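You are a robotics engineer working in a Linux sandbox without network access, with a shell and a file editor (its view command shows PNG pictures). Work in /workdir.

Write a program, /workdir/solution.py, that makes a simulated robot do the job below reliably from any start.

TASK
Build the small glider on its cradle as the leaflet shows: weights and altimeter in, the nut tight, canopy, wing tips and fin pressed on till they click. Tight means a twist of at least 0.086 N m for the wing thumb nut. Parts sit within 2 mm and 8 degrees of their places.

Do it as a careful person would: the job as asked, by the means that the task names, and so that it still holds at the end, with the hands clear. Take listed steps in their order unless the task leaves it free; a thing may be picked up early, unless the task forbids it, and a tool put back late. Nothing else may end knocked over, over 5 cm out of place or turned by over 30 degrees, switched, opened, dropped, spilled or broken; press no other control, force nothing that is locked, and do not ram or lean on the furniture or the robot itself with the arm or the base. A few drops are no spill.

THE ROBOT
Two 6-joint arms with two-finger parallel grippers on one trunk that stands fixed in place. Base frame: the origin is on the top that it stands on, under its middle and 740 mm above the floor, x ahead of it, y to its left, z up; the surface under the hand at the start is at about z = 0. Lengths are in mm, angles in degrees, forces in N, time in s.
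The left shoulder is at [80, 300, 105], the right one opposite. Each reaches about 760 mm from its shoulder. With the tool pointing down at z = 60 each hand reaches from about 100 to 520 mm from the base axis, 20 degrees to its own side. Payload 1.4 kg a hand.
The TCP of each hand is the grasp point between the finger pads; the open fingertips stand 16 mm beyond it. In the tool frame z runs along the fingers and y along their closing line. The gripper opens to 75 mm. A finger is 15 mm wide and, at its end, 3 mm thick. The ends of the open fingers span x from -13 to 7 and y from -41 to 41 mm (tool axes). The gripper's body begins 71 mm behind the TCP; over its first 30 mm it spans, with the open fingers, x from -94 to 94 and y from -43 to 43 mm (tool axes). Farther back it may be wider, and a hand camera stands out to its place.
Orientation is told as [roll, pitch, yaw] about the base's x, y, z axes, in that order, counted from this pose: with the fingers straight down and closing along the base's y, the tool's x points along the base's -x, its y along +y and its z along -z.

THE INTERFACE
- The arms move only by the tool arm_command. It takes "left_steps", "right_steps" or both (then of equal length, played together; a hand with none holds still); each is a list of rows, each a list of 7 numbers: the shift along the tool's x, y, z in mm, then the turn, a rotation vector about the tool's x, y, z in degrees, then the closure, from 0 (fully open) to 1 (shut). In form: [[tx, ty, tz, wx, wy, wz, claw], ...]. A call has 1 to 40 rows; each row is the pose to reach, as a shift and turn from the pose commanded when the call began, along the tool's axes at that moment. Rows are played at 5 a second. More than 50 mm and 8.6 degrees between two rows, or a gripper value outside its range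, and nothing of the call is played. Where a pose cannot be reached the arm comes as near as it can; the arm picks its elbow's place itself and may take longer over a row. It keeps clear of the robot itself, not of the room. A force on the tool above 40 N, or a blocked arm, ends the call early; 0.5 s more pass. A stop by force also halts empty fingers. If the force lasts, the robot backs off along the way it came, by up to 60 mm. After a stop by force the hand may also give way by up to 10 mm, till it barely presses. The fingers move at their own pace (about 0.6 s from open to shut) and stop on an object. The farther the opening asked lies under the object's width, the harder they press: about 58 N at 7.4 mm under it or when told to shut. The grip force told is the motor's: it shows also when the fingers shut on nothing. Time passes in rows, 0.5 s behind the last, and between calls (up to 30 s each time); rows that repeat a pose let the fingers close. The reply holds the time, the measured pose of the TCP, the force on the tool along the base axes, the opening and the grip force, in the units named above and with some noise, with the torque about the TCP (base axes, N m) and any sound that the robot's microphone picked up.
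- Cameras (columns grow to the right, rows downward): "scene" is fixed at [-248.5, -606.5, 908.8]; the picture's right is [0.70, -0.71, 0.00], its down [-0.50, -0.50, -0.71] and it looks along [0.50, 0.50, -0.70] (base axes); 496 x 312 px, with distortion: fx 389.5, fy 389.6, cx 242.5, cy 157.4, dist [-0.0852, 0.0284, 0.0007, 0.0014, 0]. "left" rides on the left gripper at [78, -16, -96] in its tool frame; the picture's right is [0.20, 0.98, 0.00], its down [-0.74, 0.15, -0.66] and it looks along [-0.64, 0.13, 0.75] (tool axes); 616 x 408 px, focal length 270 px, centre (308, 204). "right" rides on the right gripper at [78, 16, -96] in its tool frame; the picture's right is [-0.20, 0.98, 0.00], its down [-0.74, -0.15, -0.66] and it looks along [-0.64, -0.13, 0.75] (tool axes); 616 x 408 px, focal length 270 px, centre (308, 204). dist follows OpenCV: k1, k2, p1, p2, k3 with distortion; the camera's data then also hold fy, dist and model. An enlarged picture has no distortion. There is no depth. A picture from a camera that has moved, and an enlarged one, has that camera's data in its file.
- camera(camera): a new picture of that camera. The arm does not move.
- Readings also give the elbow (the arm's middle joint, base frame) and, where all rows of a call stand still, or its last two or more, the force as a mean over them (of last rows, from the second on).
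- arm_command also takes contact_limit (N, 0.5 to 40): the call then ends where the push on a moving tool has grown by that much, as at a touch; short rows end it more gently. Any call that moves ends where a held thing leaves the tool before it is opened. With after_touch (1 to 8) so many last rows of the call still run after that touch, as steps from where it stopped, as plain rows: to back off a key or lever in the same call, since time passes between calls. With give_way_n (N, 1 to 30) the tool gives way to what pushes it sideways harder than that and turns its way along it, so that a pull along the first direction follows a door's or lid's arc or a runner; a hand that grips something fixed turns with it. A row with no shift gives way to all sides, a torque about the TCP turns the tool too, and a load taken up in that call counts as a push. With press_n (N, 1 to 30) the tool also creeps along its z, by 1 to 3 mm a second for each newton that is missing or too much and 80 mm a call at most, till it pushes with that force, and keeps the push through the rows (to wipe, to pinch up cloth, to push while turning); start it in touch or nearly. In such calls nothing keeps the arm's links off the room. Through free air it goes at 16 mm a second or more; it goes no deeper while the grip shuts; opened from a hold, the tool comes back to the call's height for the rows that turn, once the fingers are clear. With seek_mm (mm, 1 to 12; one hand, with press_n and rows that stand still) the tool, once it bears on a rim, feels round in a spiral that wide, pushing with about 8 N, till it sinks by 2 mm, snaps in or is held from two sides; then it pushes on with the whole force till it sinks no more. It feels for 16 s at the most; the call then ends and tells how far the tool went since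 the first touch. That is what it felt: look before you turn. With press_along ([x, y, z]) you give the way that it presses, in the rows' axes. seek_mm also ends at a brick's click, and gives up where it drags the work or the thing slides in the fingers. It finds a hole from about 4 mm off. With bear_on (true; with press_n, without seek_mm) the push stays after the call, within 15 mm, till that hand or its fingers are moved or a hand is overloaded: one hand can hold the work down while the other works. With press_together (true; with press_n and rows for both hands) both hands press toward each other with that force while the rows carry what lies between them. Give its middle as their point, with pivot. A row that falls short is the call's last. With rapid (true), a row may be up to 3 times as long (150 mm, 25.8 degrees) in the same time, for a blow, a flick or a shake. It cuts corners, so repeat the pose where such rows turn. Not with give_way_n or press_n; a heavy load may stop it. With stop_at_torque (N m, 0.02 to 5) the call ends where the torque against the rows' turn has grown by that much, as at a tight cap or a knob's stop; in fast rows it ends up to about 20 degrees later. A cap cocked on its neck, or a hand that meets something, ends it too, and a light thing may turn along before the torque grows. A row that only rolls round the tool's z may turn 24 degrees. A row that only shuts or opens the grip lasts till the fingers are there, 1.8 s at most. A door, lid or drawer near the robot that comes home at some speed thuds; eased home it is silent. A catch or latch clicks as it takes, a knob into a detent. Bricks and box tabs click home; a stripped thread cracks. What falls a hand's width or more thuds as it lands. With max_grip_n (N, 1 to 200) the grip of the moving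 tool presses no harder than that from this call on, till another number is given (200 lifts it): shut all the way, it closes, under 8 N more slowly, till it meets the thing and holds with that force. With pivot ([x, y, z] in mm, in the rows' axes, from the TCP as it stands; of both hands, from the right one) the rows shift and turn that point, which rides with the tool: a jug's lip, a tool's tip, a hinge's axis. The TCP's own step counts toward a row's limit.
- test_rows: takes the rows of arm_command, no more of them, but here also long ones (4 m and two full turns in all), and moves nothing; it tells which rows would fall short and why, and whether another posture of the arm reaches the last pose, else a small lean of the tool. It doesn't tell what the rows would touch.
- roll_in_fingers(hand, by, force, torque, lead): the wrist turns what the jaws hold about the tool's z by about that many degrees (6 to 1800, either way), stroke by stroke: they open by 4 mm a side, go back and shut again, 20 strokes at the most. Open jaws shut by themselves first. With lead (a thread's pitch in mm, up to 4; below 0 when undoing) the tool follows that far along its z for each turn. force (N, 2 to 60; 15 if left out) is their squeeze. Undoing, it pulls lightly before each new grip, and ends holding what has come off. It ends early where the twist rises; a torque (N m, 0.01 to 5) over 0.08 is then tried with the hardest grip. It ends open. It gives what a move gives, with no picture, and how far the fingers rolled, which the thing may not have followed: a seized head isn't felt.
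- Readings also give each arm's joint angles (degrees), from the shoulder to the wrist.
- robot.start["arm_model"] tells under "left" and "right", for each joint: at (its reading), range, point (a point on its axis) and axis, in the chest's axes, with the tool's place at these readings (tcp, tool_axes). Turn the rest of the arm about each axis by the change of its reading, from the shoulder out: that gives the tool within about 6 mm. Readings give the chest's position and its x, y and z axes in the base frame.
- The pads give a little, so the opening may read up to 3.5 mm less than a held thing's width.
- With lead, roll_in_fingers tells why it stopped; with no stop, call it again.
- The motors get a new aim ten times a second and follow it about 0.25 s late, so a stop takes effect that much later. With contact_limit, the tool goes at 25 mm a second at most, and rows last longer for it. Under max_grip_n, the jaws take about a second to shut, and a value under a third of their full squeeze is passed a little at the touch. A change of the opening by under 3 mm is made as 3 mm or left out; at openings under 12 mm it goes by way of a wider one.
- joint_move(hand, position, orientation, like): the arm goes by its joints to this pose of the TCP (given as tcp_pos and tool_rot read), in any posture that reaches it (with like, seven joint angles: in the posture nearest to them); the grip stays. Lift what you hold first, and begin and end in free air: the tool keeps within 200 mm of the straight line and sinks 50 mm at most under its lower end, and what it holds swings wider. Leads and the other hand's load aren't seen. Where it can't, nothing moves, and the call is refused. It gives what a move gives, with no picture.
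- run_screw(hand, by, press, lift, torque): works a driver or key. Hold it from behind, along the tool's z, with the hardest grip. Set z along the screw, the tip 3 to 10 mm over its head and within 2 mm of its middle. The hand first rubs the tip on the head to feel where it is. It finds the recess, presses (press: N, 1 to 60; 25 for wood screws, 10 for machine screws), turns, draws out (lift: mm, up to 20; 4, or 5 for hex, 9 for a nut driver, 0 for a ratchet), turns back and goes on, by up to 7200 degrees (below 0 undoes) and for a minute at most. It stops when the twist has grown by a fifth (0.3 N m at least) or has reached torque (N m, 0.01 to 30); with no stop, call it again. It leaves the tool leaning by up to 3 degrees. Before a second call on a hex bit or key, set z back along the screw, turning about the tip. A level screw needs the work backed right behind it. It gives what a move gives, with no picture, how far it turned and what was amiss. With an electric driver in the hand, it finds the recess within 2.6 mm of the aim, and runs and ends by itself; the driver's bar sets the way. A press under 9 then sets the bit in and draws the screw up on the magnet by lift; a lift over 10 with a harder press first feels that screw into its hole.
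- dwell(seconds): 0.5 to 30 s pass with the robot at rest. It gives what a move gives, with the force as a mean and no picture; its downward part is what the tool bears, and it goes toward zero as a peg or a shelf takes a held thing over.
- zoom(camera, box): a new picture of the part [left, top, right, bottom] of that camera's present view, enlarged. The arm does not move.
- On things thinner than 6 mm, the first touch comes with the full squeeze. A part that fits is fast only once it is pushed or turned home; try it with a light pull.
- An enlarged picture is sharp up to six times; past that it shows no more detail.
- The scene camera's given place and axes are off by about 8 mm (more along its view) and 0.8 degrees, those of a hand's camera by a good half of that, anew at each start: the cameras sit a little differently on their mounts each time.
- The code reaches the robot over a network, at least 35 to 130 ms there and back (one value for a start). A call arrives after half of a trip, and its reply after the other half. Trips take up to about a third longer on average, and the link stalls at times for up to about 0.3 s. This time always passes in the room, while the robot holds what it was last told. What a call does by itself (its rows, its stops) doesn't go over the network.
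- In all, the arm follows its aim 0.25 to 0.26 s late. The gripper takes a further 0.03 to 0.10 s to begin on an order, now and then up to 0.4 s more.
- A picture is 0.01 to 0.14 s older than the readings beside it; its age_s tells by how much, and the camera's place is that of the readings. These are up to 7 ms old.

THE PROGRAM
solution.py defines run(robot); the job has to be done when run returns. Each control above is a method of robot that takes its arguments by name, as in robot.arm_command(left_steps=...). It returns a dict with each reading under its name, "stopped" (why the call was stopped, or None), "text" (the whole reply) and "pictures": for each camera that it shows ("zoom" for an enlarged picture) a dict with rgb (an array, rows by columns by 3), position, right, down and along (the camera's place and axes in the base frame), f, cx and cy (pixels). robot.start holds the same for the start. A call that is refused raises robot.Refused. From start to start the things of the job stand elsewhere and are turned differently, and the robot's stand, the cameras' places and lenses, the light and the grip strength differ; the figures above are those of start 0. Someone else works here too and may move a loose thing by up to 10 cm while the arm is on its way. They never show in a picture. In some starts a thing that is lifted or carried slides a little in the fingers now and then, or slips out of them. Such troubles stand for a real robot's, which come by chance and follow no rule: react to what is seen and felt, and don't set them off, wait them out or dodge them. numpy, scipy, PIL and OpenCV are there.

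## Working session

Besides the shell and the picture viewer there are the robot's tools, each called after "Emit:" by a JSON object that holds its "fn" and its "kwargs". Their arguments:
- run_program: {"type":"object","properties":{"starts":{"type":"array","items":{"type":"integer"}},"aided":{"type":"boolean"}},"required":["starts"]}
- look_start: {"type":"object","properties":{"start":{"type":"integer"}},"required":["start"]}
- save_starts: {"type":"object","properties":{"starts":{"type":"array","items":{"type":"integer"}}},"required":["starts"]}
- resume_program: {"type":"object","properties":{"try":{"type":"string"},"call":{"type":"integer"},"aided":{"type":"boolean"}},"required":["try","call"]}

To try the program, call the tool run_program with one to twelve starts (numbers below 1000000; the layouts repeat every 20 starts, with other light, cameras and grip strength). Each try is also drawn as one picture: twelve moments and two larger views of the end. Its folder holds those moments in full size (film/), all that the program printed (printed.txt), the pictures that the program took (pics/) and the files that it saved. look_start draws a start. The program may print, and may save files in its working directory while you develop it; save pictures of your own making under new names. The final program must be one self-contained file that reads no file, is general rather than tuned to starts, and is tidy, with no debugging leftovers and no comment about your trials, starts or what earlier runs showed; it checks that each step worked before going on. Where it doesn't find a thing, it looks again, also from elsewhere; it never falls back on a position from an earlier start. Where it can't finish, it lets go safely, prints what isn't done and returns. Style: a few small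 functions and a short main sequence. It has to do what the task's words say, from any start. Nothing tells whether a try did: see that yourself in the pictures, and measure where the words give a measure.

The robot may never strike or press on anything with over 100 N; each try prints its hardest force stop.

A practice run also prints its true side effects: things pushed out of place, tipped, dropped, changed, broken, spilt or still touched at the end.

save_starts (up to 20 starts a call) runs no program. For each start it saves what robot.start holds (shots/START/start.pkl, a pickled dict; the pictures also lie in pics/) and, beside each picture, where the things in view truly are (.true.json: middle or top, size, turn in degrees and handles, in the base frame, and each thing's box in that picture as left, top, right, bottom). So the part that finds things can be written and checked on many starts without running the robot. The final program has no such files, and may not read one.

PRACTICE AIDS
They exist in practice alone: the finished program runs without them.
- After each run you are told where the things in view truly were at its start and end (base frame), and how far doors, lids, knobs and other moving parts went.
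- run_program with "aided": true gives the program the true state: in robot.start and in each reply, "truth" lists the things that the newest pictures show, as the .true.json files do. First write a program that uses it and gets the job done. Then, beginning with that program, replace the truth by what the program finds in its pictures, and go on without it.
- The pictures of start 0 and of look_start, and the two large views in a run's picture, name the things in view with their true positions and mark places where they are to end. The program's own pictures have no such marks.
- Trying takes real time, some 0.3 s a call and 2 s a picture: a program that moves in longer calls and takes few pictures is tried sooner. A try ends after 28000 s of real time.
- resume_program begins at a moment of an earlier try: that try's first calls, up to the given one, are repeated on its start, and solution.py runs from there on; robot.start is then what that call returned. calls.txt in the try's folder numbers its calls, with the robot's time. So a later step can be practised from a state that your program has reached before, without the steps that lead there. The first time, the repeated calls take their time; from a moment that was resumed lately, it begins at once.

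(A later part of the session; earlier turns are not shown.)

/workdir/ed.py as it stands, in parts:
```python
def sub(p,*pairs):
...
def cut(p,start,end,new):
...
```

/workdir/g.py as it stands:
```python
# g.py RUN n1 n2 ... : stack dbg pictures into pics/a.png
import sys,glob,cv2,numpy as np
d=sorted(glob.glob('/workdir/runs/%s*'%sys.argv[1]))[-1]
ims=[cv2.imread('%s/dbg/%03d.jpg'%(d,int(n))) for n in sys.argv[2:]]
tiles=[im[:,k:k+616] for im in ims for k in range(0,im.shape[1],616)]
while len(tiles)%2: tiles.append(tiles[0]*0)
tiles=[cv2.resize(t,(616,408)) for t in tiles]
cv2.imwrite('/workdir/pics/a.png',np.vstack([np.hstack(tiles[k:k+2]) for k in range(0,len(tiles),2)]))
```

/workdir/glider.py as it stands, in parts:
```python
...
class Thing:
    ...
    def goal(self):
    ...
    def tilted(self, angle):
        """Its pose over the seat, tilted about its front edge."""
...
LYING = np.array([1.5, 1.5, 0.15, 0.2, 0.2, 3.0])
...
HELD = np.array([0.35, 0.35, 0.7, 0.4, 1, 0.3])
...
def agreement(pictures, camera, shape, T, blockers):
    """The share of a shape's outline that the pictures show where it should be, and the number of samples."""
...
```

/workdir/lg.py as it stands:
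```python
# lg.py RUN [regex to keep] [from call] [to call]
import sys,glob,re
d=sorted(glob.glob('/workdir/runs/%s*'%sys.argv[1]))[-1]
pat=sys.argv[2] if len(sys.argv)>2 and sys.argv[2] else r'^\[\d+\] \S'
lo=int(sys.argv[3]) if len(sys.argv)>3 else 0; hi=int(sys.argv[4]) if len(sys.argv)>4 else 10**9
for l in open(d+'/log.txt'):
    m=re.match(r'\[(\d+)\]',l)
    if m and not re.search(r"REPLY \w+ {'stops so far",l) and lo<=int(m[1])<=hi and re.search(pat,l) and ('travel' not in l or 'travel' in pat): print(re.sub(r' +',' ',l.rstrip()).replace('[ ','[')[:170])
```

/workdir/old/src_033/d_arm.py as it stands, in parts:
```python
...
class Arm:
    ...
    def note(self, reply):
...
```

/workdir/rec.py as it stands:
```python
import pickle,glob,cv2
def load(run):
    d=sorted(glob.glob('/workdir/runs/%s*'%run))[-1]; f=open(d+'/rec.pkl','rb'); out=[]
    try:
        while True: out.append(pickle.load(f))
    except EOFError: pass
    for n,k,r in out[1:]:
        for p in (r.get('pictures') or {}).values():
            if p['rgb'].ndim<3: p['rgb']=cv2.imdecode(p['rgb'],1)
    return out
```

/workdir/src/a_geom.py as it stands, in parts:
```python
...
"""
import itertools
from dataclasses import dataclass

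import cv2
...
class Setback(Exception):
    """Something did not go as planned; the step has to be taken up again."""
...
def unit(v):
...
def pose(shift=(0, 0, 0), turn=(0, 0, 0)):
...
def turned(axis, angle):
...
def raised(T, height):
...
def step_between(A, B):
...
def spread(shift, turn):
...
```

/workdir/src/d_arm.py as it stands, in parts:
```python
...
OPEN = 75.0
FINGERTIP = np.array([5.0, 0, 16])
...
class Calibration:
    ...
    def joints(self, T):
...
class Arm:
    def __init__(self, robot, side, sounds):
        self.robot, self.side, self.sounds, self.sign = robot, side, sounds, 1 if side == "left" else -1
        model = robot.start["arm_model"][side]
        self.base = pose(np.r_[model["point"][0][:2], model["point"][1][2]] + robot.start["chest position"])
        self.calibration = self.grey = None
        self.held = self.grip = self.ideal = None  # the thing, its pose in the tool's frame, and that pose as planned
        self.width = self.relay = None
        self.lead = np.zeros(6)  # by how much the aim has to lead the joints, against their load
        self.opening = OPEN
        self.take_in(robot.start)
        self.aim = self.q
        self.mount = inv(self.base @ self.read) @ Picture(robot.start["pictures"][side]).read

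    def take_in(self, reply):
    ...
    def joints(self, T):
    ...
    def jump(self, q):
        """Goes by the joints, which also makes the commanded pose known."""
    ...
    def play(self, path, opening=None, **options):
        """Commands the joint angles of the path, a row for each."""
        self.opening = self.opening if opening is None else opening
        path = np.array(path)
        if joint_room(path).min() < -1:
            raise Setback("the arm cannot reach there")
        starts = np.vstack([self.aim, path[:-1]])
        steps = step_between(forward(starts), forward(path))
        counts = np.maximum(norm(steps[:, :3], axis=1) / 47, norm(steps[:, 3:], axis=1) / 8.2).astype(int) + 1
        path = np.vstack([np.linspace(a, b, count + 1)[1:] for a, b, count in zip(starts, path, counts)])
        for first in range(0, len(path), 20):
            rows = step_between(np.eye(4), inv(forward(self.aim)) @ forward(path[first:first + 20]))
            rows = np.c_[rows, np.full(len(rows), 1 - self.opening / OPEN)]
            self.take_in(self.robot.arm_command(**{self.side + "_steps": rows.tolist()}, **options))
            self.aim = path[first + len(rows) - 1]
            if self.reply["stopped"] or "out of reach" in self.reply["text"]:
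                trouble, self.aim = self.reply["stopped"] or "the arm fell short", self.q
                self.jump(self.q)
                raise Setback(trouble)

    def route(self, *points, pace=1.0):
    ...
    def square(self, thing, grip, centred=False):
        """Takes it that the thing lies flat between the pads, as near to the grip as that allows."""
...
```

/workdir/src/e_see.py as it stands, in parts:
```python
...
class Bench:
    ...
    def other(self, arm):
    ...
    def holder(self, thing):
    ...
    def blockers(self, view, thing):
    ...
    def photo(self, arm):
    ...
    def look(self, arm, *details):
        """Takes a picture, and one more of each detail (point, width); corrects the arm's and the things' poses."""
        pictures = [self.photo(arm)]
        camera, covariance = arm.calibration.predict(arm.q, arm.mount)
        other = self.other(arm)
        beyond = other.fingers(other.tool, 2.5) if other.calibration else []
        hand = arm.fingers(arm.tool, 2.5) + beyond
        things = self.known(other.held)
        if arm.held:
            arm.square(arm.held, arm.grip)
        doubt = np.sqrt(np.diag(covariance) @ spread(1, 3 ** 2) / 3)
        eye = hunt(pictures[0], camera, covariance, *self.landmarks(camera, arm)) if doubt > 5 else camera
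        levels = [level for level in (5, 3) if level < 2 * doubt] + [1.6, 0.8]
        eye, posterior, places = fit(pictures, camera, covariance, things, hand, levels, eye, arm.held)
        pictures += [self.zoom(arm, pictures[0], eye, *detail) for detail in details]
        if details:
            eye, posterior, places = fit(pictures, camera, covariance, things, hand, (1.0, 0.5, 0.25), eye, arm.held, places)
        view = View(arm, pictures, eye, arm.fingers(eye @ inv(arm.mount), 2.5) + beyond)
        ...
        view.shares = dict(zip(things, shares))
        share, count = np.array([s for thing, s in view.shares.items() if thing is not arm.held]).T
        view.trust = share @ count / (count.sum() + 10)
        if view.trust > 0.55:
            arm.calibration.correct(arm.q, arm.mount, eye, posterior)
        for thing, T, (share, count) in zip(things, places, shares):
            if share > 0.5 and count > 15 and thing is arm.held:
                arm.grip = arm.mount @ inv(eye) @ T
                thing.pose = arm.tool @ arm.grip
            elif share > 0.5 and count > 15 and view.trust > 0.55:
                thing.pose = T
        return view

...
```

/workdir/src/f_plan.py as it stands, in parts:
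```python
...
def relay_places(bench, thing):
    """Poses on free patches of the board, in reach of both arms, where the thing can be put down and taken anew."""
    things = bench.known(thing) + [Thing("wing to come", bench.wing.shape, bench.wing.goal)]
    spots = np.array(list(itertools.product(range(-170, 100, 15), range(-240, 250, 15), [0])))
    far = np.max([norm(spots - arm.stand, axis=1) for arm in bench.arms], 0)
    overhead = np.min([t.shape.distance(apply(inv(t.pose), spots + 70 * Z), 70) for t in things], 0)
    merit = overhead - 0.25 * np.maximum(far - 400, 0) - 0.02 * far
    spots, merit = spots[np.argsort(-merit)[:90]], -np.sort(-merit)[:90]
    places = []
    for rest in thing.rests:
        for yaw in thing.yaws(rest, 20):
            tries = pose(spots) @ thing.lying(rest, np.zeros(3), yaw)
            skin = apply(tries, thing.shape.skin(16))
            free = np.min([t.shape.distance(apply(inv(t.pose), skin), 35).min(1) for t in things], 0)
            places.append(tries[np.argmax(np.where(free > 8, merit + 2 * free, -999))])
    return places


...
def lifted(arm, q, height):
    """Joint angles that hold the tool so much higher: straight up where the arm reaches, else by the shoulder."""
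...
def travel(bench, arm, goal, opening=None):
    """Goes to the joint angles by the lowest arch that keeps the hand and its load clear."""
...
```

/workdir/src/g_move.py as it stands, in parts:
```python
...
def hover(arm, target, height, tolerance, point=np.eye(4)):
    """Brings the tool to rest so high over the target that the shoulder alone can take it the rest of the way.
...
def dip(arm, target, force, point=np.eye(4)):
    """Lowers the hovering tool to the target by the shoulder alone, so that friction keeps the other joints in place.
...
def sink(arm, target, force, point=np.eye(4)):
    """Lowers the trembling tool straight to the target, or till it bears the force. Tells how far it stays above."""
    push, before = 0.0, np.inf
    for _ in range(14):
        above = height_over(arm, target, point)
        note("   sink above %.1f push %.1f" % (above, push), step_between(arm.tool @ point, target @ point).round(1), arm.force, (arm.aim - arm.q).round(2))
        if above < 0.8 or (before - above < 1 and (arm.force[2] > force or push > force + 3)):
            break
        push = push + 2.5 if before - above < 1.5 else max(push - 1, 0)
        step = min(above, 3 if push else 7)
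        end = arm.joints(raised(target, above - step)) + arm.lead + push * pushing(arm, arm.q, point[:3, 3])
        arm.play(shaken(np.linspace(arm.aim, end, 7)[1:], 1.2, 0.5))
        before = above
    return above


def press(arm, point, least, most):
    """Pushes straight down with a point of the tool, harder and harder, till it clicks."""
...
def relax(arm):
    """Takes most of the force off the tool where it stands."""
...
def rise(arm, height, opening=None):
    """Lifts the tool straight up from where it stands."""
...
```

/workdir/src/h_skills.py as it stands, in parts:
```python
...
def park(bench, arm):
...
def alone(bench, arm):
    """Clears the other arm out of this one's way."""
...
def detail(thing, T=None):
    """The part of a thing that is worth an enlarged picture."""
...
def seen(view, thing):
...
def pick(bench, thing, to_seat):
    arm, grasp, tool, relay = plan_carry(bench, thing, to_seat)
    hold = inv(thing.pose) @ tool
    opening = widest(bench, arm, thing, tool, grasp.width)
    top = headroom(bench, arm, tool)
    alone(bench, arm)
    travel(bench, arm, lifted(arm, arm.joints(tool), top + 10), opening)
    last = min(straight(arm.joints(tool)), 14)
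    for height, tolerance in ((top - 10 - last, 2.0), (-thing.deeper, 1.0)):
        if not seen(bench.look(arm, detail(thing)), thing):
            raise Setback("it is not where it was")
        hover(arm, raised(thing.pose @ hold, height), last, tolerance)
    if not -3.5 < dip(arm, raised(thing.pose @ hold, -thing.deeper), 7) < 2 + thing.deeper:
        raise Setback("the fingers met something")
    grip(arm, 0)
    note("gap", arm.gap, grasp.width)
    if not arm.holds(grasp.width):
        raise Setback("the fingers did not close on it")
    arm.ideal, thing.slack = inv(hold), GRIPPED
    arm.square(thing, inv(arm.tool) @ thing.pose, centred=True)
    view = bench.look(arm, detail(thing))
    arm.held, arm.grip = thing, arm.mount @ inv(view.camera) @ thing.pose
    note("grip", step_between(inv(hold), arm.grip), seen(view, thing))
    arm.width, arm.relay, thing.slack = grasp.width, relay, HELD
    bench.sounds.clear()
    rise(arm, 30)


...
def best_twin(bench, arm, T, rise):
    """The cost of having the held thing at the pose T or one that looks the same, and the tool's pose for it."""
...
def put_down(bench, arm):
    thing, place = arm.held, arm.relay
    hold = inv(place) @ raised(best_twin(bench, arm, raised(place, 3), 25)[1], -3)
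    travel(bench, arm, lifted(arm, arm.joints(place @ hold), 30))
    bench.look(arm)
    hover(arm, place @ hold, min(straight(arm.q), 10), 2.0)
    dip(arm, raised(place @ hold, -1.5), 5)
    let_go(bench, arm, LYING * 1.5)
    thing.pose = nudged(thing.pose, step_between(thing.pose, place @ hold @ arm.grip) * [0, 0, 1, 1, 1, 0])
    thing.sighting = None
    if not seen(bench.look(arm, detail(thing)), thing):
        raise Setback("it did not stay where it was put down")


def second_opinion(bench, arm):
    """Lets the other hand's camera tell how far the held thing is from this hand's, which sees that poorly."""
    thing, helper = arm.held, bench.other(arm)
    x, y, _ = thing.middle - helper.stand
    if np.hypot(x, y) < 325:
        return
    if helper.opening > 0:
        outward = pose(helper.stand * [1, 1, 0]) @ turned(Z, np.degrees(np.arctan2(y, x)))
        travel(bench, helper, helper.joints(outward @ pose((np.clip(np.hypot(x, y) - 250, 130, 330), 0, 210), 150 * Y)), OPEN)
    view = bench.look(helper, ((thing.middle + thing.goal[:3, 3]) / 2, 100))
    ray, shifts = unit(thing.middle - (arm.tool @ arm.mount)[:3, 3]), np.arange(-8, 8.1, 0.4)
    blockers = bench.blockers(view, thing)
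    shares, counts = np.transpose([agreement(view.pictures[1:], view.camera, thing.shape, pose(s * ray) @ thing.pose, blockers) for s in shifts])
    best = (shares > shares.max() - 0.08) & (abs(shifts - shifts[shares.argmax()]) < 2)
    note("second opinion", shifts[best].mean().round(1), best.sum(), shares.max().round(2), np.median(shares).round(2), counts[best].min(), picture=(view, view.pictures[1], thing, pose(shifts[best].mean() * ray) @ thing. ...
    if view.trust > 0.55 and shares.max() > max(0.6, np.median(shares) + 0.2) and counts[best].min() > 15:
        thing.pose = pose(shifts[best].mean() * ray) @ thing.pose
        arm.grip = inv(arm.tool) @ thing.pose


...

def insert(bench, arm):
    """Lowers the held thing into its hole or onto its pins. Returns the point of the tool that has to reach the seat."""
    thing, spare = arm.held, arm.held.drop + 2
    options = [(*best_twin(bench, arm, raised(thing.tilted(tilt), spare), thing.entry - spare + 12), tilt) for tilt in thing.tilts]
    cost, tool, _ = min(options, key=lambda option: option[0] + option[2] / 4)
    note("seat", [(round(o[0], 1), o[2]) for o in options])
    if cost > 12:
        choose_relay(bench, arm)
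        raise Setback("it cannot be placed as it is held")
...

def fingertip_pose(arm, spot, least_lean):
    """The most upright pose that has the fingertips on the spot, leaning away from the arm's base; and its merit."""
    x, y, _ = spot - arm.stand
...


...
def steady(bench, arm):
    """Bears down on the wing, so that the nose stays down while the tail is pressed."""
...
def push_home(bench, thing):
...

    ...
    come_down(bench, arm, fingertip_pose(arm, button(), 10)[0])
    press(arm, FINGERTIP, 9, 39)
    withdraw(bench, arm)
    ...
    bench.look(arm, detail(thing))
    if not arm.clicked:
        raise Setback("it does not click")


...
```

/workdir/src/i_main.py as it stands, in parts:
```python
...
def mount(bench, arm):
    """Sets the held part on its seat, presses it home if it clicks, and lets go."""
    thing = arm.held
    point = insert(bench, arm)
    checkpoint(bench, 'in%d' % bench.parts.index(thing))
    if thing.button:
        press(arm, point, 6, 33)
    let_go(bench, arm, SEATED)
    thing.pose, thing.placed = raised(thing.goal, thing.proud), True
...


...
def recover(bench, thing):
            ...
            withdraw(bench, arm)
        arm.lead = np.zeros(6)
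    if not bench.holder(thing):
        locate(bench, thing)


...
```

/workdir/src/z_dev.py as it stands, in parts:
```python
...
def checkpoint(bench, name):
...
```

View /workdir/pics/a.png

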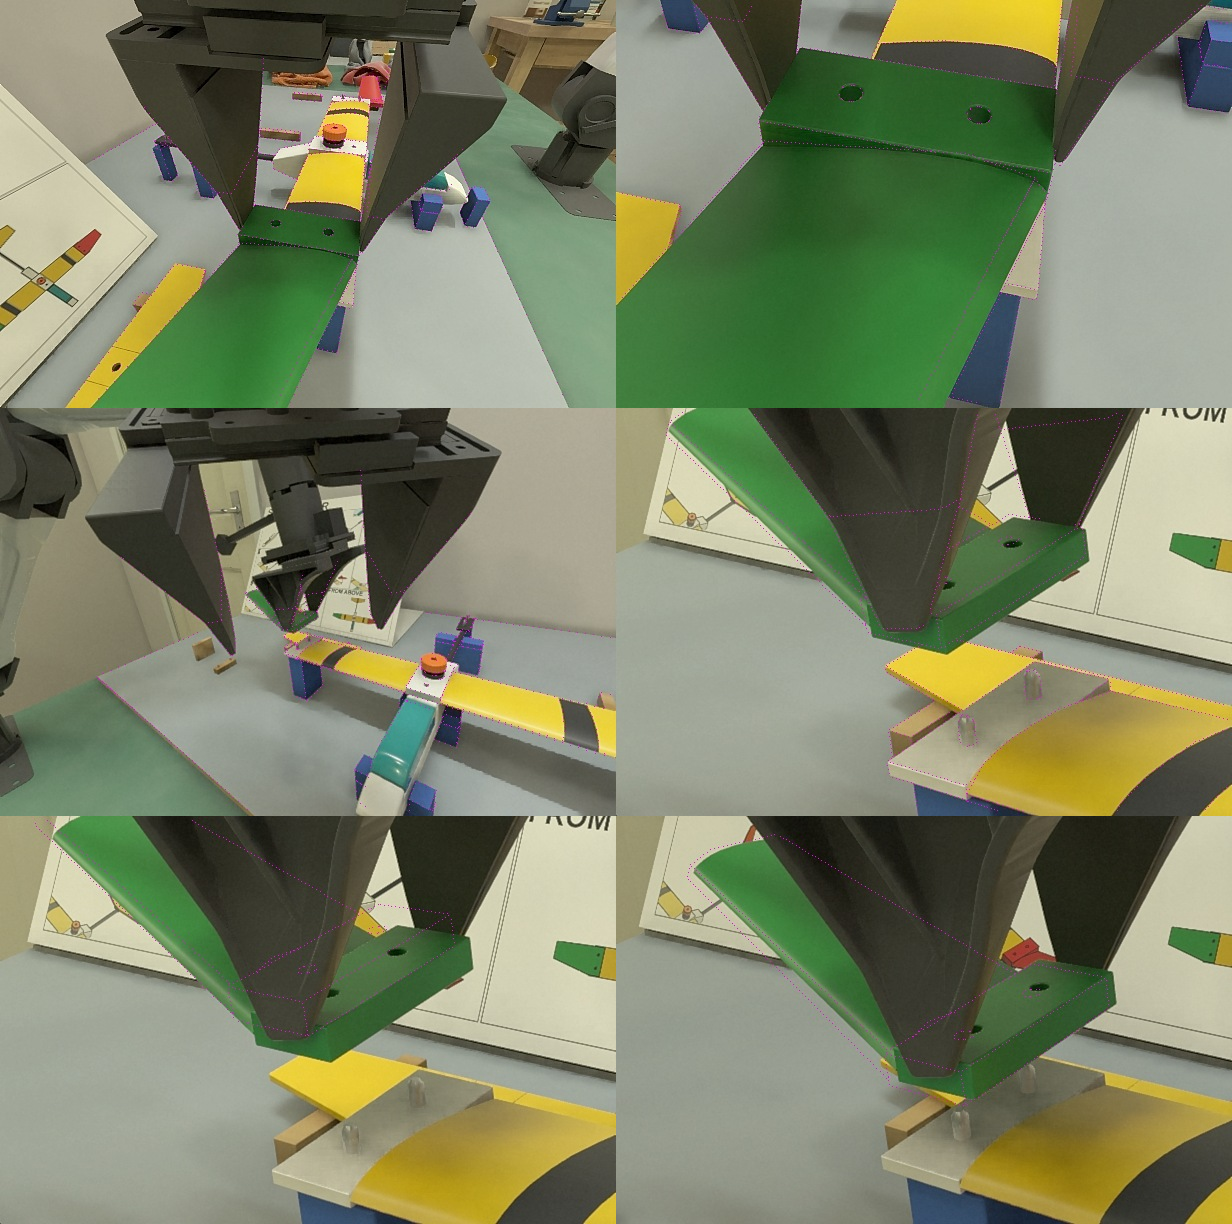

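```bash
cd /workdir && cat > e.py <<'EOF'
from ed import *
sub('a_geom.py',("import itertools\nfrom dataclasses","import itertools\nfrom contextlib import suppress\nfrom dataclasses"))
sub('d_arm.py',
 ('''        self.held = self.grip = self.ideal = None  # the thing, its pose in the tool's frame, and that pose as planned
        self.width = self.relay = None
''','''        self.held = self.width = None
        self.ideal = self.anchor = self.grip = None  # its pose in the tool's frame: as planned, since it last slid, as last seen
        self.origin = self.relay = None  # where it came from, and where it is to be put down
'''),
 ('''                trouble, self.aim = self.reply["stopped"] or "the arm fell short", self.q
                self.jump(self.q)
                raise Setback(trouble)
''','''                self.aim = self.q
                raise Setback(self.reply["stopped"] or "the arm fell short")
'''))
sub('e_see.py',
 ('''        pictures = [self.photo(arm)]
        camera, covariance''','''        arm.take_in(self.robot.dwell(seconds=0.5))
        pictures = [self.photo(arm)]
        camera, covariance'''),
 ("arm.square(arm.held, arm.grip)","arm.square(arm.held, arm.anchor)"),
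 ('''                thing.pose = arm.tool @ arm.grip
''','''                thing.pose = arm.tool @ arm.grip
                if norm(step_between(arm.anchor, arm.grip) * spread(1, 0.5)) > 1.5:
                    arm.anchor = arm.grip
'''))
sub('f_plan.py',("            places.append(tries[np.argmax(np.where(free > 8, merit + 2 * free, -999))])\n",
 "            if free.max() > 8:\n                places.append(tries[np.argmax(np.where(free > 8, merit + 2 * free, -999))])\n"))
sub('g_move.py',("if above < 0.8 or (before - above < 1 and (arm.force[2] > force or push > force + 3)):","if above < 0.8 or (push and arm.force[2] > force) or push > force + 3:"))
sub('h_skills.py',
 ('''    arm.held, arm.grip = thing, arm.mount @ inv(view.camera) @ thing.pose
    note("grip", step_between(inv(hold), arm.grip), seen(view, thing))
    arm.width, arm.relay, thing.slack = grasp.width, relay, HELD
''','''    arm.anchor = arm.grip = arm.mount @ inv(view.camera) @ thing.pose
    note("grip", step_between(inv(hold), arm.grip), seen(view, thing), (inv(arm.grip) - hold)[2, 3].round(1))
    if abs((inv(arm.grip) - hold)[2, 3] + thing.deeper) > 3:
        thing.slack = LYING
        raise Setback("it is gripped at the wrong height")
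    arm.held, arm.width, arm.origin, arm.relay, thing.slack = thing, grasp.width, thing.pose, relay, HELD
'''),
 ('''    hold = inv(place) @ raised(best_twin(bench, arm, raised(place, 3), 25)[1], -3)
''','''    hold = inv(place) @ raised(best_twin(bench, arm, raised(place, 3), 25)[1], -3)
    alone(bench, arm)
'''))
cut('h_skills.py','def second_opinion(','def fingertip_pose','''def second_opinion(bench, arm, own_view):
    """Lets the other hand's camera tell how far the held thing is from this hand's, which sees that poorly."""
    thing, helper = arm.held, bench.other(arm)
    x, y, _ = thing.middle - helper.stand
    if np.hypot(x, y) < 325:
        return
    if not thing.overhangs:
        outward = pose(helper.stand * [1, 1, 0]) @ turned(Z, np.degrees(np.arctan2(y, x)))
        travel(bench, helper, helper.joints(outward @ pose((np.clip(np.hypot(x, y) - 250, 130, 330), 0, 210), 150 * Y)), OPEN)
    view = bench.look(helper, ((thing.middle + thing.goal[:3, 3]) / 2, 100))
    ray, shifts = unit(thing.middle - own_view.camera[:3, 3]), np.arange(-6, 6.1, 0.4)
    own, shares = ([agreement(v.pictures[1:], v.camera, thing.shape, pose(s * ray) @ thing.pose, bench.blockers(v, thing))[0] for s in shifts]
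                   for v in (own_view, view))
    scores = np.add(own, shares) - (shifts / 15) ** 2
    best = (scores > scores.max() - 0.08) & (abs(shifts - shifts[scores.argmax()]) < 2)
    note("second opinion", shifts[best].mean().round(1), best.sum(), np.round([own[scores.argmax()], max(own), shares[scores.argmax()], np.median(shares)], 2), picture=(view, view.pictures[1], thing, pose(shifts[best].mean() * ray) @ thing.pose))
    if view.trust > 0.55 and shares[scores.argmax()] > max(0.6, np.median(shares) + 0.2):
        arm.anchor = arm.grip = inv(arm.tool) @ pose(shifts[best].mean() * ray) @ thing.pose
    if not thing.overhangs:
        park(bench, helper)


def choose_relay(bench, arm):
    """Decides where the held thing is to be put down; where it came from, if the hand has room there."""
    places = [arm.origin, *relay_places(bench, arm.held)]
    costs = [best_twin(bench, arm, raised(place, 3), 25)[0] - 4 * (place is arm.origin) for place in places]
    arm.relay = places[np.argmin(costs)]


def insert(bench, arm):
    """Lowers the held thing into its hole or onto its pins, and presses it if it has to click."""
    thing, spare = arm.held, arm.held.drop + 2
    options = [(*best_twin(bench, arm, raised(thing.tilted(tilt), spare), thing.entry - spare + 12), tilt) for tilt in thing.tilts]
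    cost, tool, _ = min(options, key=lambda option: option[0] + option[2] / 4)
    note("seat", [(round(o[0], 1), o[2]) for o in options])
    if cost > 12:
        choose_relay(bench, arm)
        raise Setback("it cannot be placed as it is held")
    twin = inv(raised(thing.goal, spare)) @ tool @ arm.grip

    def target(shift, height):
        return pose(shift + height * Z) @ thing.goal @ twin @ inv(arm.grip)

    def point():
        return arm.grip @ inv(twin)

    def look():
        return bench.look(arm, (raised(thing.goal, thing.entry)[:3, 3], detail(thing)[1] + 10))

    alone(bench, arm)
    travel(bench, arm, lifted(arm, arm.joints(target(0, thing.entry)), 22))
    if thing.overhangs:
        steady(bench, bench.other(arm))
    for attempt, offset in enumerate([0 * X, 0 * X, Y, -Y, X, -X]):
        if attempt == 1:
            second_opinion(bench, arm, look())
        for tolerance in (1.0, 0.6, 0.7, 0.8):
            look()
            if hover(arm, target(offset + thing.aside * X, thing.entry), 7, tolerance, point()):
                break
        dip(arm, target(offset + thing.aside * X, thing.entry - 3), 6, point())
        sink(arm, target(offset, thing.drop + bool(thing.button)), 7, point())
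        look()
        off = step_between(thing.goal, arm.tool @ point())
        note("insert", off.round(2))
        checkpoint(bench, 'in%d' % bench.parts.index(thing))
        centred = norm(off[:2]) < 3.5
        if centred and thing.button and off[2] < 6:
            press(arm, point()[:3, 3], 6, 21)
        if arm.clicked or (centred and off[2] < thing.drop + 3.3):
            return
        relax(arm)
        rise(arm, thing.entry - off[2] + 14)
    choose_relay(bench, arm)
    raise Setback("it does not go in")


''')
sub('h_skills.py',('''    press(arm, FINGERTIP, 9, 39)''','''    press(arm, FINGERTIP, 9, 33)'''),
 ('''    if not arm.clicked:
        raise Setback("it does not click")''','''    if not arm.clicked:
        thing.placed = False
        raise Setback("it does not click")'''))
sub('i_main.py',('''    point = insert(bench, arm)
    checkpoint(bench, 'in%d' % bench.parts.index(thing))
    if thing.button:
        press(arm, point, 6, 33)
''','''    insert(bench, arm)
'''),('"""Sets the held part on its seat, presses it home if it clicks, and lets go."""','"""Sets the held part on its seat and lets go."""'),
 ('''        arm.lead = np.zeros(6)
    if not bench.holder(thing):''','''    for arm in sorted(bench.arms, key=lambda arm: arm.held is not None):
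        if not arm.held:
            park(bench, arm)
        with suppress(bench.robot.Refused):
            arm.jump(arm.aim)
        arm.lead = np.zeros(6)
    if not bench.holder(thing):'''))
EOF
python e.py && python build.py
```

```text
(no output)
```

Emit:
{"fn": "run_program", "kwargs": {"starts": [81,48]}}

```text
start 81: the program ran to its end; ended at 1215 s after 813 calls; force stops 0; side effects: none; picture: runs/039_start81/film.png
truly, at the start (base frame, mm): altimeter middle [359.0, 30.0, 22.0], turned -78.0 degrees; yellow wing middle [493.0, -365.0, 29.0], turned -90.0 degrees; black wing washer middle [278.0, -210.0, 22.0], turned -90.0 degrees; tailplane middle [473.0, 120.0, 25.0], turned -90.0 degrees; teal canopy middle [359.0, 130.0, 20.0], turned 0.0 degrees; wing thumb nut middle [424.0, -289.0, 16.0], turned 114.0 degrees; green wing tip middle [348.0, 272.0, 38.0], turned -90.0 degrees; red wing tip middle [348.0, -487.0, 38.0], turned -90.0 degrees; white fuselage middle [413.0, -100.0, 65.0], turned -90.0 degrees; small glider leaflet middle [639.0, 215.0, 142.0], turned -90.0 degrees; glider rigging board middle [473.0, -70.0, 37.0], turned -90.0 degrees; red terry cloth middle [327.0, -697.0, 20.0], its own corners [[317.0, -671.0, 3.0], [431.0, -672.0, 3.0], [440.0, -700.0, 3.0], [245.0, -630.0, 3.0]], 26% lying open; orange t-shirt middle [572.0, -690.0, 35.0], its own corners (two of the hem, then the upper outer ends) [[491.0, -685.0, 2.0], [567.0, -667.0, 1.0], [588.0, -788.0, 1.0], [511.0, -617.0, 3.0]], the middle of its top edge [664.0, -743.0, 2.0], 17% lying open
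truly, at the end (base frame, mm): yellow wing middle [373.0, -101.0, 80.0], turned -90.0 degrees; black wing washer middle [379.0, -101.0, 84.0], turned -44.0 degrees; tailplane middle [569.0, -100.0, 63.0], turned -90.0 degrees; teal canopy middle [301.0, -100.0, 63.0], turned -90.0 degrees; wing thumb nut middle [380.0, -100.0, 93.0], turned -10.0 degrees; green wing tip middle [374.0, 109.0, 97.0], turned -90.0 degrees; red wing tip middle [372.0, -310.0, 97.0], turned -90.0 degrees; orange fin middle [571.0, -100.0, 98.0], turned -90.0 degrees; white fuselage middle [414.0, -100.0, 65.0], turned -90.0 degrees; glider rigging board middle [473.0, -70.0, 37.0], turned -90.0 degrees; red terry cloth middle [327.0, -697.0, 20.0], its own corners [[317.0, -671.0, 3.0], [431.0, -672.0, 3.0], [440.0, -700.0, 3.0], [245.0, -630.0, 3.0]], 26% lying open; small glider leaflet middle [639.0, 215.0, 142.0], turned -90.0 degrees
The glider is built.
real 1623 s, cpu 52 s

start 48: the program ran to its end; ended at 433 s after 328 calls; force stops 0; side effects: none; picture: runs/039_start48/film.png
truly, at the start (base frame, mm): brass nose weight middle [226.0, 167.0, 22.0], turned 10.0 degrees; altimeter middle [385.0, 96.0, 22.0], turned 96.0 degrees; yellow wing middle [493.0, -265.0, 29.0], turned -90.0 degrees; black wing washer middle [278.0, -110.0, 22.0], turned -90.0 degrees; tailplane middle [473.0, 220.0, 25.0], turned -90.0 degrees; teal canopy middle [333.0, 218.0, 20.0], turned 175.0 degrees; wing thumb nut middle [407.0, -153.0, 16.0], turned -60.0 degrees; green wing tip middle [348.0, 372.0, 38.0], turned -90.0 degrees; red wing tip middle [348.0, -387.0, 38.0], turned -90.0 degrees; orange fin middle [281.0, -270.0, 53.0], turned -90.0 degrees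; small glider leaflet middle [639.0, 315.0, 142.0], turned -90.0 degrees; glider rigging board middle [473.0, 30.0, 37.0], turned -90.0 degrees; white fuselage middle [413.0, 0.0, 65.0], turned -90.0 degrees; red terry cloth middle [327.0, -597.0, 20.0], its own corners [[317.0, -571.0, 3.0], [431.0, -572.0, 3.0], [440.0, -600.0, 3.0], [245.0, -530.0, 3.0]], 26% lying open; orange t-shirt middle [572.0, -590.0, 35.0], its own corners (two of the hem, then the upper outer ends) [[491.0, -585.0, 2.0], [567.0, -567.0, 1.0], [588.0, -688.0, 1.0], [511.0, -517.0, 3.0]], the middle of its top edge [664.0, -643.0, 2.0], 17% lying open
truly, at the end (base frame, mm): brass nose weight middle [294.0, 0.0, 53.0], turned -3.0 degrees; altimeter middle [320.0, -1.0, 53.0], turned 90.0 degrees; yellow wing middle [493.0, -265.0, 29.0], turned -90.0 degrees; black wing washer middle [278.0, -110.0, 22.0], turned -90.0 degrees; tailplane middle [473.0, 220.0, 25.0], turned -90.0 degrees; teal canopy middle [333.0, 218.0, 20.0], turned 175.0 degrees; wing thumb nut middle [407.0, -153.0, 16.0], turned -60.0 degrees; green wing tip middle [348.0, 372.0, 38.0], turned -90.0 degrees; red wing tip middle [348.0, -387.0, 38.0], turned -90.0 degrees; orange fin middle [281.0, -270.0, 53.0], turned -90.0 degrees; red terry cloth middle [327.0, -597.0, 20.0], its own corners [[317.0, -571.0, 3.0], [431.0, -572.0, 3.0], [440.0, -600.0, 3.0], [245.0, -530.0, 3.0]], 26% lying open; small glider leaflet middle [639.0, 315.0, 142.0], turned -90.0 degrees; white fuselage middle [414.0, 0.0, 65.0], turned -90.0 degrees; orange t-shirt middle [572.0, -590.0, 35.0], its own corners (two of the hem, then the upper outer ends) [[491.0, -585.0, 2.0], [567.0, -567.0, 1.0], [588.0, -688.0, 1.0], [511.0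, -517.0, 3.0]], the middle of its top edge [664.0, -643.0, 2.0], 17% lying open; glider rigging board middle [473.0, 30.0, 37.0], turned -90.0 degrees; grey sock middle [261.0, -770.0, 29.0], its own corners (two of the hem, then the upper outer ends) [[235.0, -806.0, 5.0], [290.0, -754.0, 9.0], [248.0, -735.0, 10.0], [293.0, -729.0, 10.0]], the middle of its top edge [259.0, -809.0, 35.0], 21% lying open
canopy: the fingers met something
canopy: the fingers met something
canopy: the fingers met something
canopy: the fingers met something
canopy: the fingers met something
canopy: the fingers met something
giving up on the canopy
Not done: canopy, wing, washer, nut, green wing tip, red wing tip, tailplane, fin
real 409 s, cpu 23 s
```

```bash
cd /workdir && cp -r src old/src_039; python lg.py 039_start81 'insert|SETB|REPLY|seated|second|^.\d+. grip|level' | cut -c1-110 | head -60;  python lg.py 039_start48 '.' 195 232 | cut -c1-150
```

```text
[61] grip [-1.31 0.01 -2.26 0.16 -0.44 -0.05] True -2.2
[75] insert [-0.28 -0.37 5.35 -0.23 0.08 -0.05]
[81] seated [-0.21 -0.03 1.46 0.15 -0.05 -0.23] False
[101] grip [-0.21 0.2 0.13 -0.09 -0.1 0.03] True 0.1
[123] insert [-0.69 -0.59 4.68 -0.17 0.1 0.08]
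[129] seated [-0.06 -0.19 1.47 0.18 -0.37 -0.04] False
[149] grip [1.41 -0.01 -1.59 0.03 -0.23 -0.02] True -2.1
[174] insert [0.05 -0.2 5.85 -0.38 -0.38 -0.11]
[180] seated [-0.03 0.13 -0.13 -0.12 0.04 0.86] False
[201] grip [-1.09 0.27 -1.08 0.01 -0.31 0.17] True -1.4
[226] insert [-3.07 0.87 5.93 0.39 -0.14 0.44]
[241] second opinion -1.0 4 [1. 1. 0.99 0.04] #53
[275] insert [0.61 -0. 1.63 -0.01 -0.58 0.16]
[280] REPLY arm_command {'heard': 'snap'} ['heard: snap']
[286] seated [-0.09 -0.28 0.11 -0.13 -0.17 0.22] True
[303] grip [0.41 -0.01 -1.39 -0.02 -0.07 -0.08] True -1.4
[333] grip [-0.24 -0.03 -0. 0. 0.15 -0.02] True -0.0
[356] insert [0.08 -0.67 0.1 -0.33 0.55 0.11]
[362] seated [0.18 -0.15 -0.58 -0.12 0.43 0.09] False
[377] grip [-1.31 -0. -1.58 0.01 -0.01 -0.16] True -1.6
[407] insert [0.36 0.73 2.85 -0.57 -0.02 0.31]
[413] seated [0.26 0.49 0.12 -0.15 0.08 -0.04] False
[428] grip [0.07 0.06 0.4 -0.02 0.05 0.17] True 0.4
[444] insert [-0.15 0.48 4.92 0.08 0.38 0.06]
[450] seated [-0.03 0.31 0.54 -0.13 -0.08 -0.39] False
[458] level 5.134766518846078 [-0.19 0.18 5.13 -0.17 0.02 -0.62] [0.54 -0.57 86.68 0.4 0.04 0.19]
[469] level 4.9119420021062155 [0.02 0.19 4.91 -0.33 0.07 -0.53] [0.7 -0.89 86.65 0.53 0.06 0.12]
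[480] level 4.74092198687967 [0.17 -0.03 4.74 -0.53 -0.17 -0.52] [0.56 -0.71 86.63 0.5 0.06 0.14]
[490] level 4.404923351963092 [0.3 -0.14 4.4 -0.7 -0.45 -0.14] [0.25 -0.6 86.6 0.51 0.04 0.14]
[500] level 3.8932655462661643 [0.29 -0.08 3.89 -0.69 -0.58 0.05] [0.17 -0.76 86.58 0.55 0.04 0.12]
[510] level 3.4904428055888133 [0.29 -0.15 3.49 -0.73 -0.64 0.74] [0.06 -0.66 86.56 0.53 0.04 0.12]
[520] level 2.9541122041215147 [0.36 -0.14 2.95 -0.74 -0.69 0.79] [-0.13 -0.63 86.55 0.54 0.04 0.08]
[530] level 2.288052737764488 [0.15 -0.12 2.29 -0.78 -0.47 1.19] [0.49 -0.54 86.57 0.52 0.1 0.15]
[540] level 1.8117841256847669 [0.12 -0.08 1.81 -0.81 -0.54 1.44] [0.38 -0.6 86.56 0.54 0.11 0.1 ]
[558] level 1.3892388757382292 [0.25 -0.15 1.39 -0.81 -0.5 2.03] [0.29 -0.49 86.54 0.52 0.1 0.13]
[585] grip [0.47 -0.04 -0.95 -0.38 0.41 -0.51] True -0.9
[612] insert [-0.48 -0.01 2.34 0.22 -0.14 0. ]
[616] REPLY arm_command {'heard': 'snap'} ['heard: snap']
[622] seated [-0.24 -0.54 -0.05 -0.02 -0.61 0.13] True
[639] grip [-0.24 0.08 -1.3 0.01 -0.31 -0.55] True -1.3
[669] insert [0.11 0.37 2.23 -0.13 -0.4 -0.07]
[674] REPLY arm_command {'heard': 'snap'} ['heard: snap']
[680] seated [0.06 0.68 1.34 0.25 -0.95 -0.18] True
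[697] grip [-1.98 -0.16 -2.56 2.51 0.08 -1.96] True -3.3
[732] insert [0.53 1.81 3.33 0.34 0.15 0.26]
[740] seated [0.51 0.63 0.09 0.23 0.76 0.4 ] False
[755] grip [-0.36 0.12 -0.3 0.19 -0.12 0.45] True -0.4
[799] insert [1.65 0.09 0.66 -0.48 -0.5 0.13]
[803] REPLY arm_command {'heard': 'snap'} ['heard: snap']
[811] seated [0.04 0.04 0.51 0.01 0.47 0.11] True
[196] look #53 l trust 0.96 [-0.2 0.2 0.4 -0. -0.1 0. ] altim:0.97/102 grip [0. 0. 0.1 0. -0.1 -0. ]
[196] hover 0 [0.26 0.23 -0. -0.09 -0.1 0.01] above 1.1 lead [0. 0. -0.15 -0.03 0.03 0.07]
[196] dip above 11.1 [-0.3 0.9 -11.1 0.8 0.8 0. ] [0.4 -0.5 -0.4] [-0.02 -0.16 0.09 -0.19 -0.03 0.04]
[197] dip above 1.2 [-0.3 0.4 -1.2 -0.2 -0.1 -0.1] [-0.7 -0.6 0.3] [-0.03 0.71 0.04 -0.01 0.06 0.12]
[198] dip above 0.2 [0.4 -0. -0.2 -0.2 -0.2 -0.1] [-0.3 1.5 1. ] [-0.03 1.11 -0.35 0.21 -0.01 0.11]
[198] sink above 8.2 push 0.0 [0.4 -0. -8.2 -0.2 -0.2 -0.1] [-0.3 1.5 1. ] [-0.03 1.11 -0.35 0.21 -0.01 0.11]
[199] sink above 0.7 push 0.0 [-0.9 -0.4 -0.7 -0.2 -0.1 0. ] [0.7 -1.2 1.4] [-0.09 -0.08 0.32 -0.36 0.1 -0.06]
[202] look #54 l trust 0.96 [-0.3 -0.3 -0.1 -0.1 0.1 -0.1] altim:1.00/37 grip [-0.2 -0.1 -0.4 -0.1 0.3 0. ]
[202] insert [0.77 0.03 6.05 0.14 0.5 -0.16]
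[202] CHECKPOINT in2
[208] look #55 l trust 0.96 [0.1 -0.1 -0. -0.1 -0.1 -0.1]
[208] CHECKPOINT p2_1
[208] seated [0.21 -0.1 0.03 0.37 0.11 0.33] False
[208] CHECKPOINT p2_2
[208] plan canopy 0.2 0.0 0.2 0.0 0.0 0
[212] look #56 l trust 0.93 [0.5 -0.3 0.2 0.3 -0.2 -0. ]
[212] hover 0 [2.83 -1.63 -0.02 -2.71 -5.57 -0.34] above 21.7 lead [0. 0. -0.15 -0.03 0.03 0.07]
[213] hover 1 [-1.11 0.43 -0.01 -0.18 -0.26 0.08] above 1.8 lead [0.02 0. 0.08 -0.18 0.06 0.06]
[216] look #57 l trust 0.95 [-0. 0.3 -0.1 -0.1 0.1 0.1]
[216] hover 0 [1.44 -1.09 -0.01 -0.9 -2.68 -0.03] above 13.3 lead [0.02 0. 0.08 -0.18 0.06 0.06]
[217] hover 1 [-0.49 0. -0.01 -0.12 -0.28 0.13] above 3.0 lead [0.02 0. 0.24 -0.33 0.07 -0. ]
[217] dip above 11.3 [-3. 1. -11.3 0.7 2. 0.2] [-1. 0.5 -0.2] [0.01 0.31 0.49 -0.55 0.08 -0.09]
[218] dip above 4.5 [-2.5 0.4 -4.5 0.1 0.9 0.1] [-2. 3.2 5.2] [0.03 1.46 0.45 -0.29 0.22 -0.02]
[219] dip above 4.3 [-2.5 -0.5 -4.3 0. 0.7 0. ] [-2.6 0.2 4.6] [-0.11 2.08 0.56 -0.47 0.27 -0.1 ]
[220] dip above 3.3 [-3.2 -1.5 -3.3 -0.2 0.3 -0.2] [-3.1 2.2 7.1] [-0.29 2.2 1.02 -0.82 0.36 -0.08]
[220] SETBACK canopy the fingers met something
[230] look #58 l trust 0.93 [0.1 0.7 0.2 -0.1 0. 0.2]
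[230] plan canopy 0.4 0.2 0.2 0.0 0.0 0
```

View /workdir/runs/039_start81/film.png

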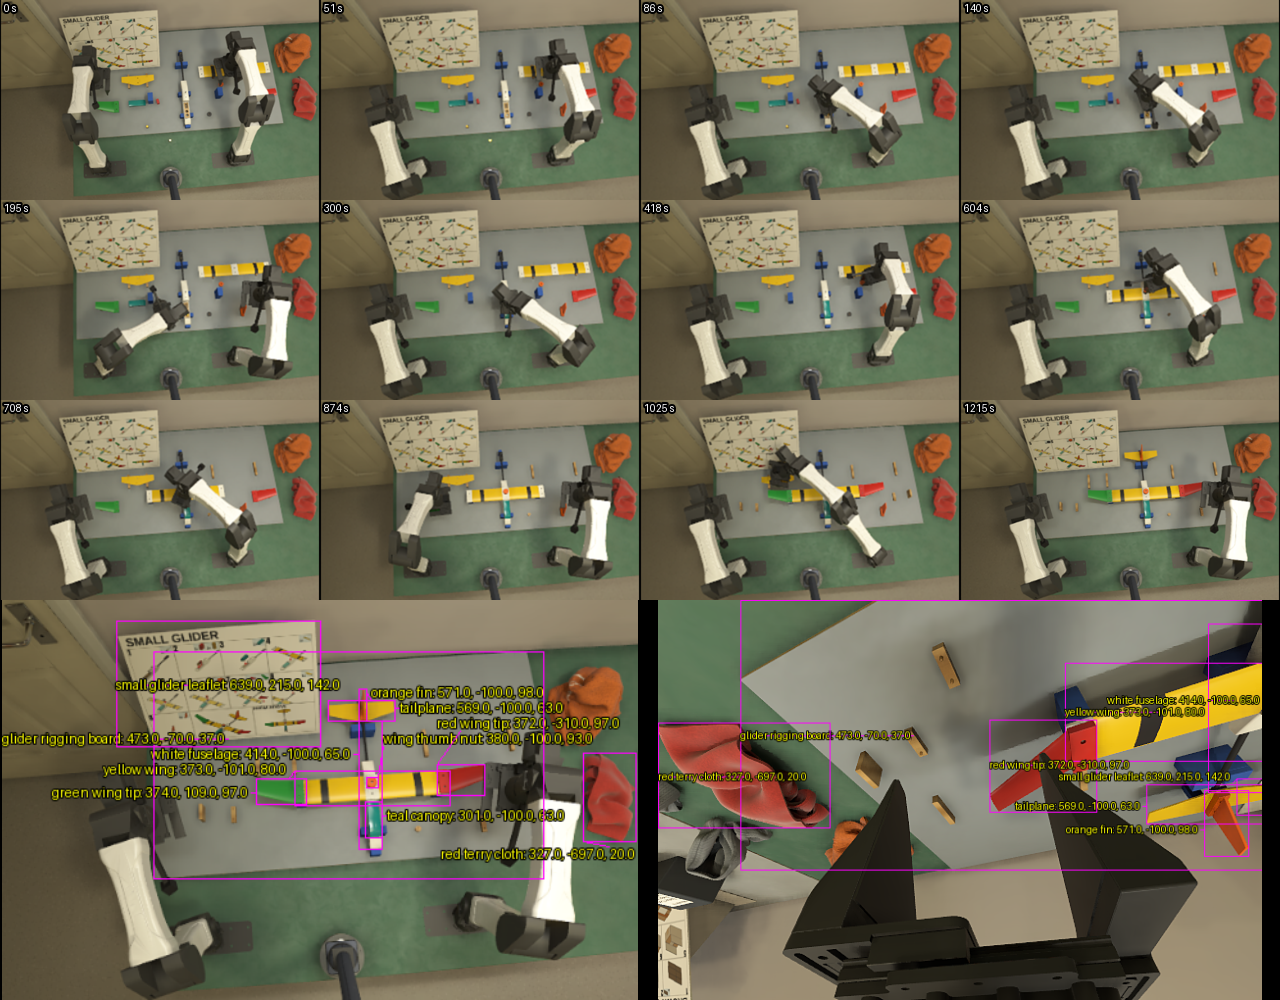

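```bash
cd /workdir && python g.py 039_start48 57 58 60; python lg.py 039_start48 'dip|plan' 230 300 | cut -c1-150 | head -20; cat > t.py <<'EOF'
import rec,numpy as np
R=rec.load('039_start48')
for i in range(217,222):
    n,kw,r=R[i]; print(i,n,r.get('left_joint angles'),r.get('left_tcp_pos'),r.get('left_tool_rot'),r.get('left_moment'),r.get('left_finger_gap'))
EOF
python t.py
```

```text
[230] plan canopy 0.4 0.2 0.2 0.0 0.0 0
[239] dip above 11.4 [-2.5 0.5 -11.4 0.6 2.1 0.2] [-0.2 0. 1.4] [-0.01 0.49 0.41 -0.52 0.09 -0.16]
[240] dip above 5.9 [-1.5 -0.1 -5.9 0.1 1. 0.2] [-3.4 1.4 5.4] [0.05 1.74 0.39 -0.45 0.25 -0.13]
[241] dip above 5.7 [-1.5 -0.5 -5.7 0.1 0.8 0. ] [-5. 2. 9.] [-0.09 2.51 0.62 -0.73 0.19 -0.12]
[251] plan canopy 0.4 0.2 0.2 0.0 0.0 0
[260] dip above 11.2 [-3. 0.9 -11.2 0.7 2.1 -0. ] [0.2 -0.4 1.3] [0.06 0.43 0.32 -0.29 0.07 0.02]
[261] dip above 6.0 [-2.1 0.1 -6. 0.1 0.8 -0.1] [-2.8 0.8 5. ] [0.03 1.46 0.63 -0.6 0.16 0.01]
[262] dip above 5.8 [-2. -0. -5.8 0.1 0.6 -0.1] [-4.2 2.2 8.2] [-0.01 2.33 0.76 -0.77 0.12 0.04]
[272] plan canopy 0.4 0.2 0.2 0.0 0.0 0
[281] dip above 11.4 [-2.9 1. -11.4 0.7 2.1 0.1] [-0.7 0.6 1.1] [-0.02 0.4 0.43 -0.43 0.06 -0.06]
[282] dip above 5.6 [-1. 0.3 -5.6 0.1 1.1 0.1] [-2.4 1.5 4.3] [0.14 1.92 0.15 -0.27 0.33 0.07]
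[283] dip above 4.0 [-2.3 -1.1 -4. -0.2 0.4 -0.3] [-4.1 3.1 6.2] [-0.2 1.94 0.8 -0.67 0.38 0.2 ]
[284] dip above 3.6 [-2.7 -1.6 -3.6 -0.5 0.4 -0.3] [-2.1 3.2 8.9] [-0.16 2.41 0.94 -0.75 0.65 0.2 ]
[294] plan canopy 0.4 0.2 0.2 0.0 0.0 0
217 arm_command [19.2, 4.2, 0.0, 118.5, 52.1, 79.6, -76.9] [338.2, 215.5, 41.4] [2.8, -11.3, -96.9] [0.01, 0.01, -0.03] 40.0
218 arm_command [19.3, 5.6, 0.0, 118.5, 51.8, 79.8, -76.8] [337.5, 216.1, 34.5] [1.6, -10.9, -96.6] [-0.34, -0.2, -0.01] 40.0
219 arm_command [19.1, 5.9, 0.0, 118.3, 52.0, 79.8, -76.8] [337.5, 217.0, 34.2] [1.4, -10.8, -96.5] [-0.31, -0.23, -0.01] 40.0
220 arm_command [19.0, 6.5, 0.0, 117.9, 52.4, 79.9, -76.8] [338.2, 218.0, 33.2] [0.9, -10.6, -96.2] [-0.48, -0.38, -0.01] 39.6
221 arm_command [19.0, 6.4, 0.0, 117.8, 52.4, 80.0, -76.8] [338.6, 218.2, 34.0] [1.0, -10.5, -96.2] [-0.05, -0.02, 0.0] 40.0
```

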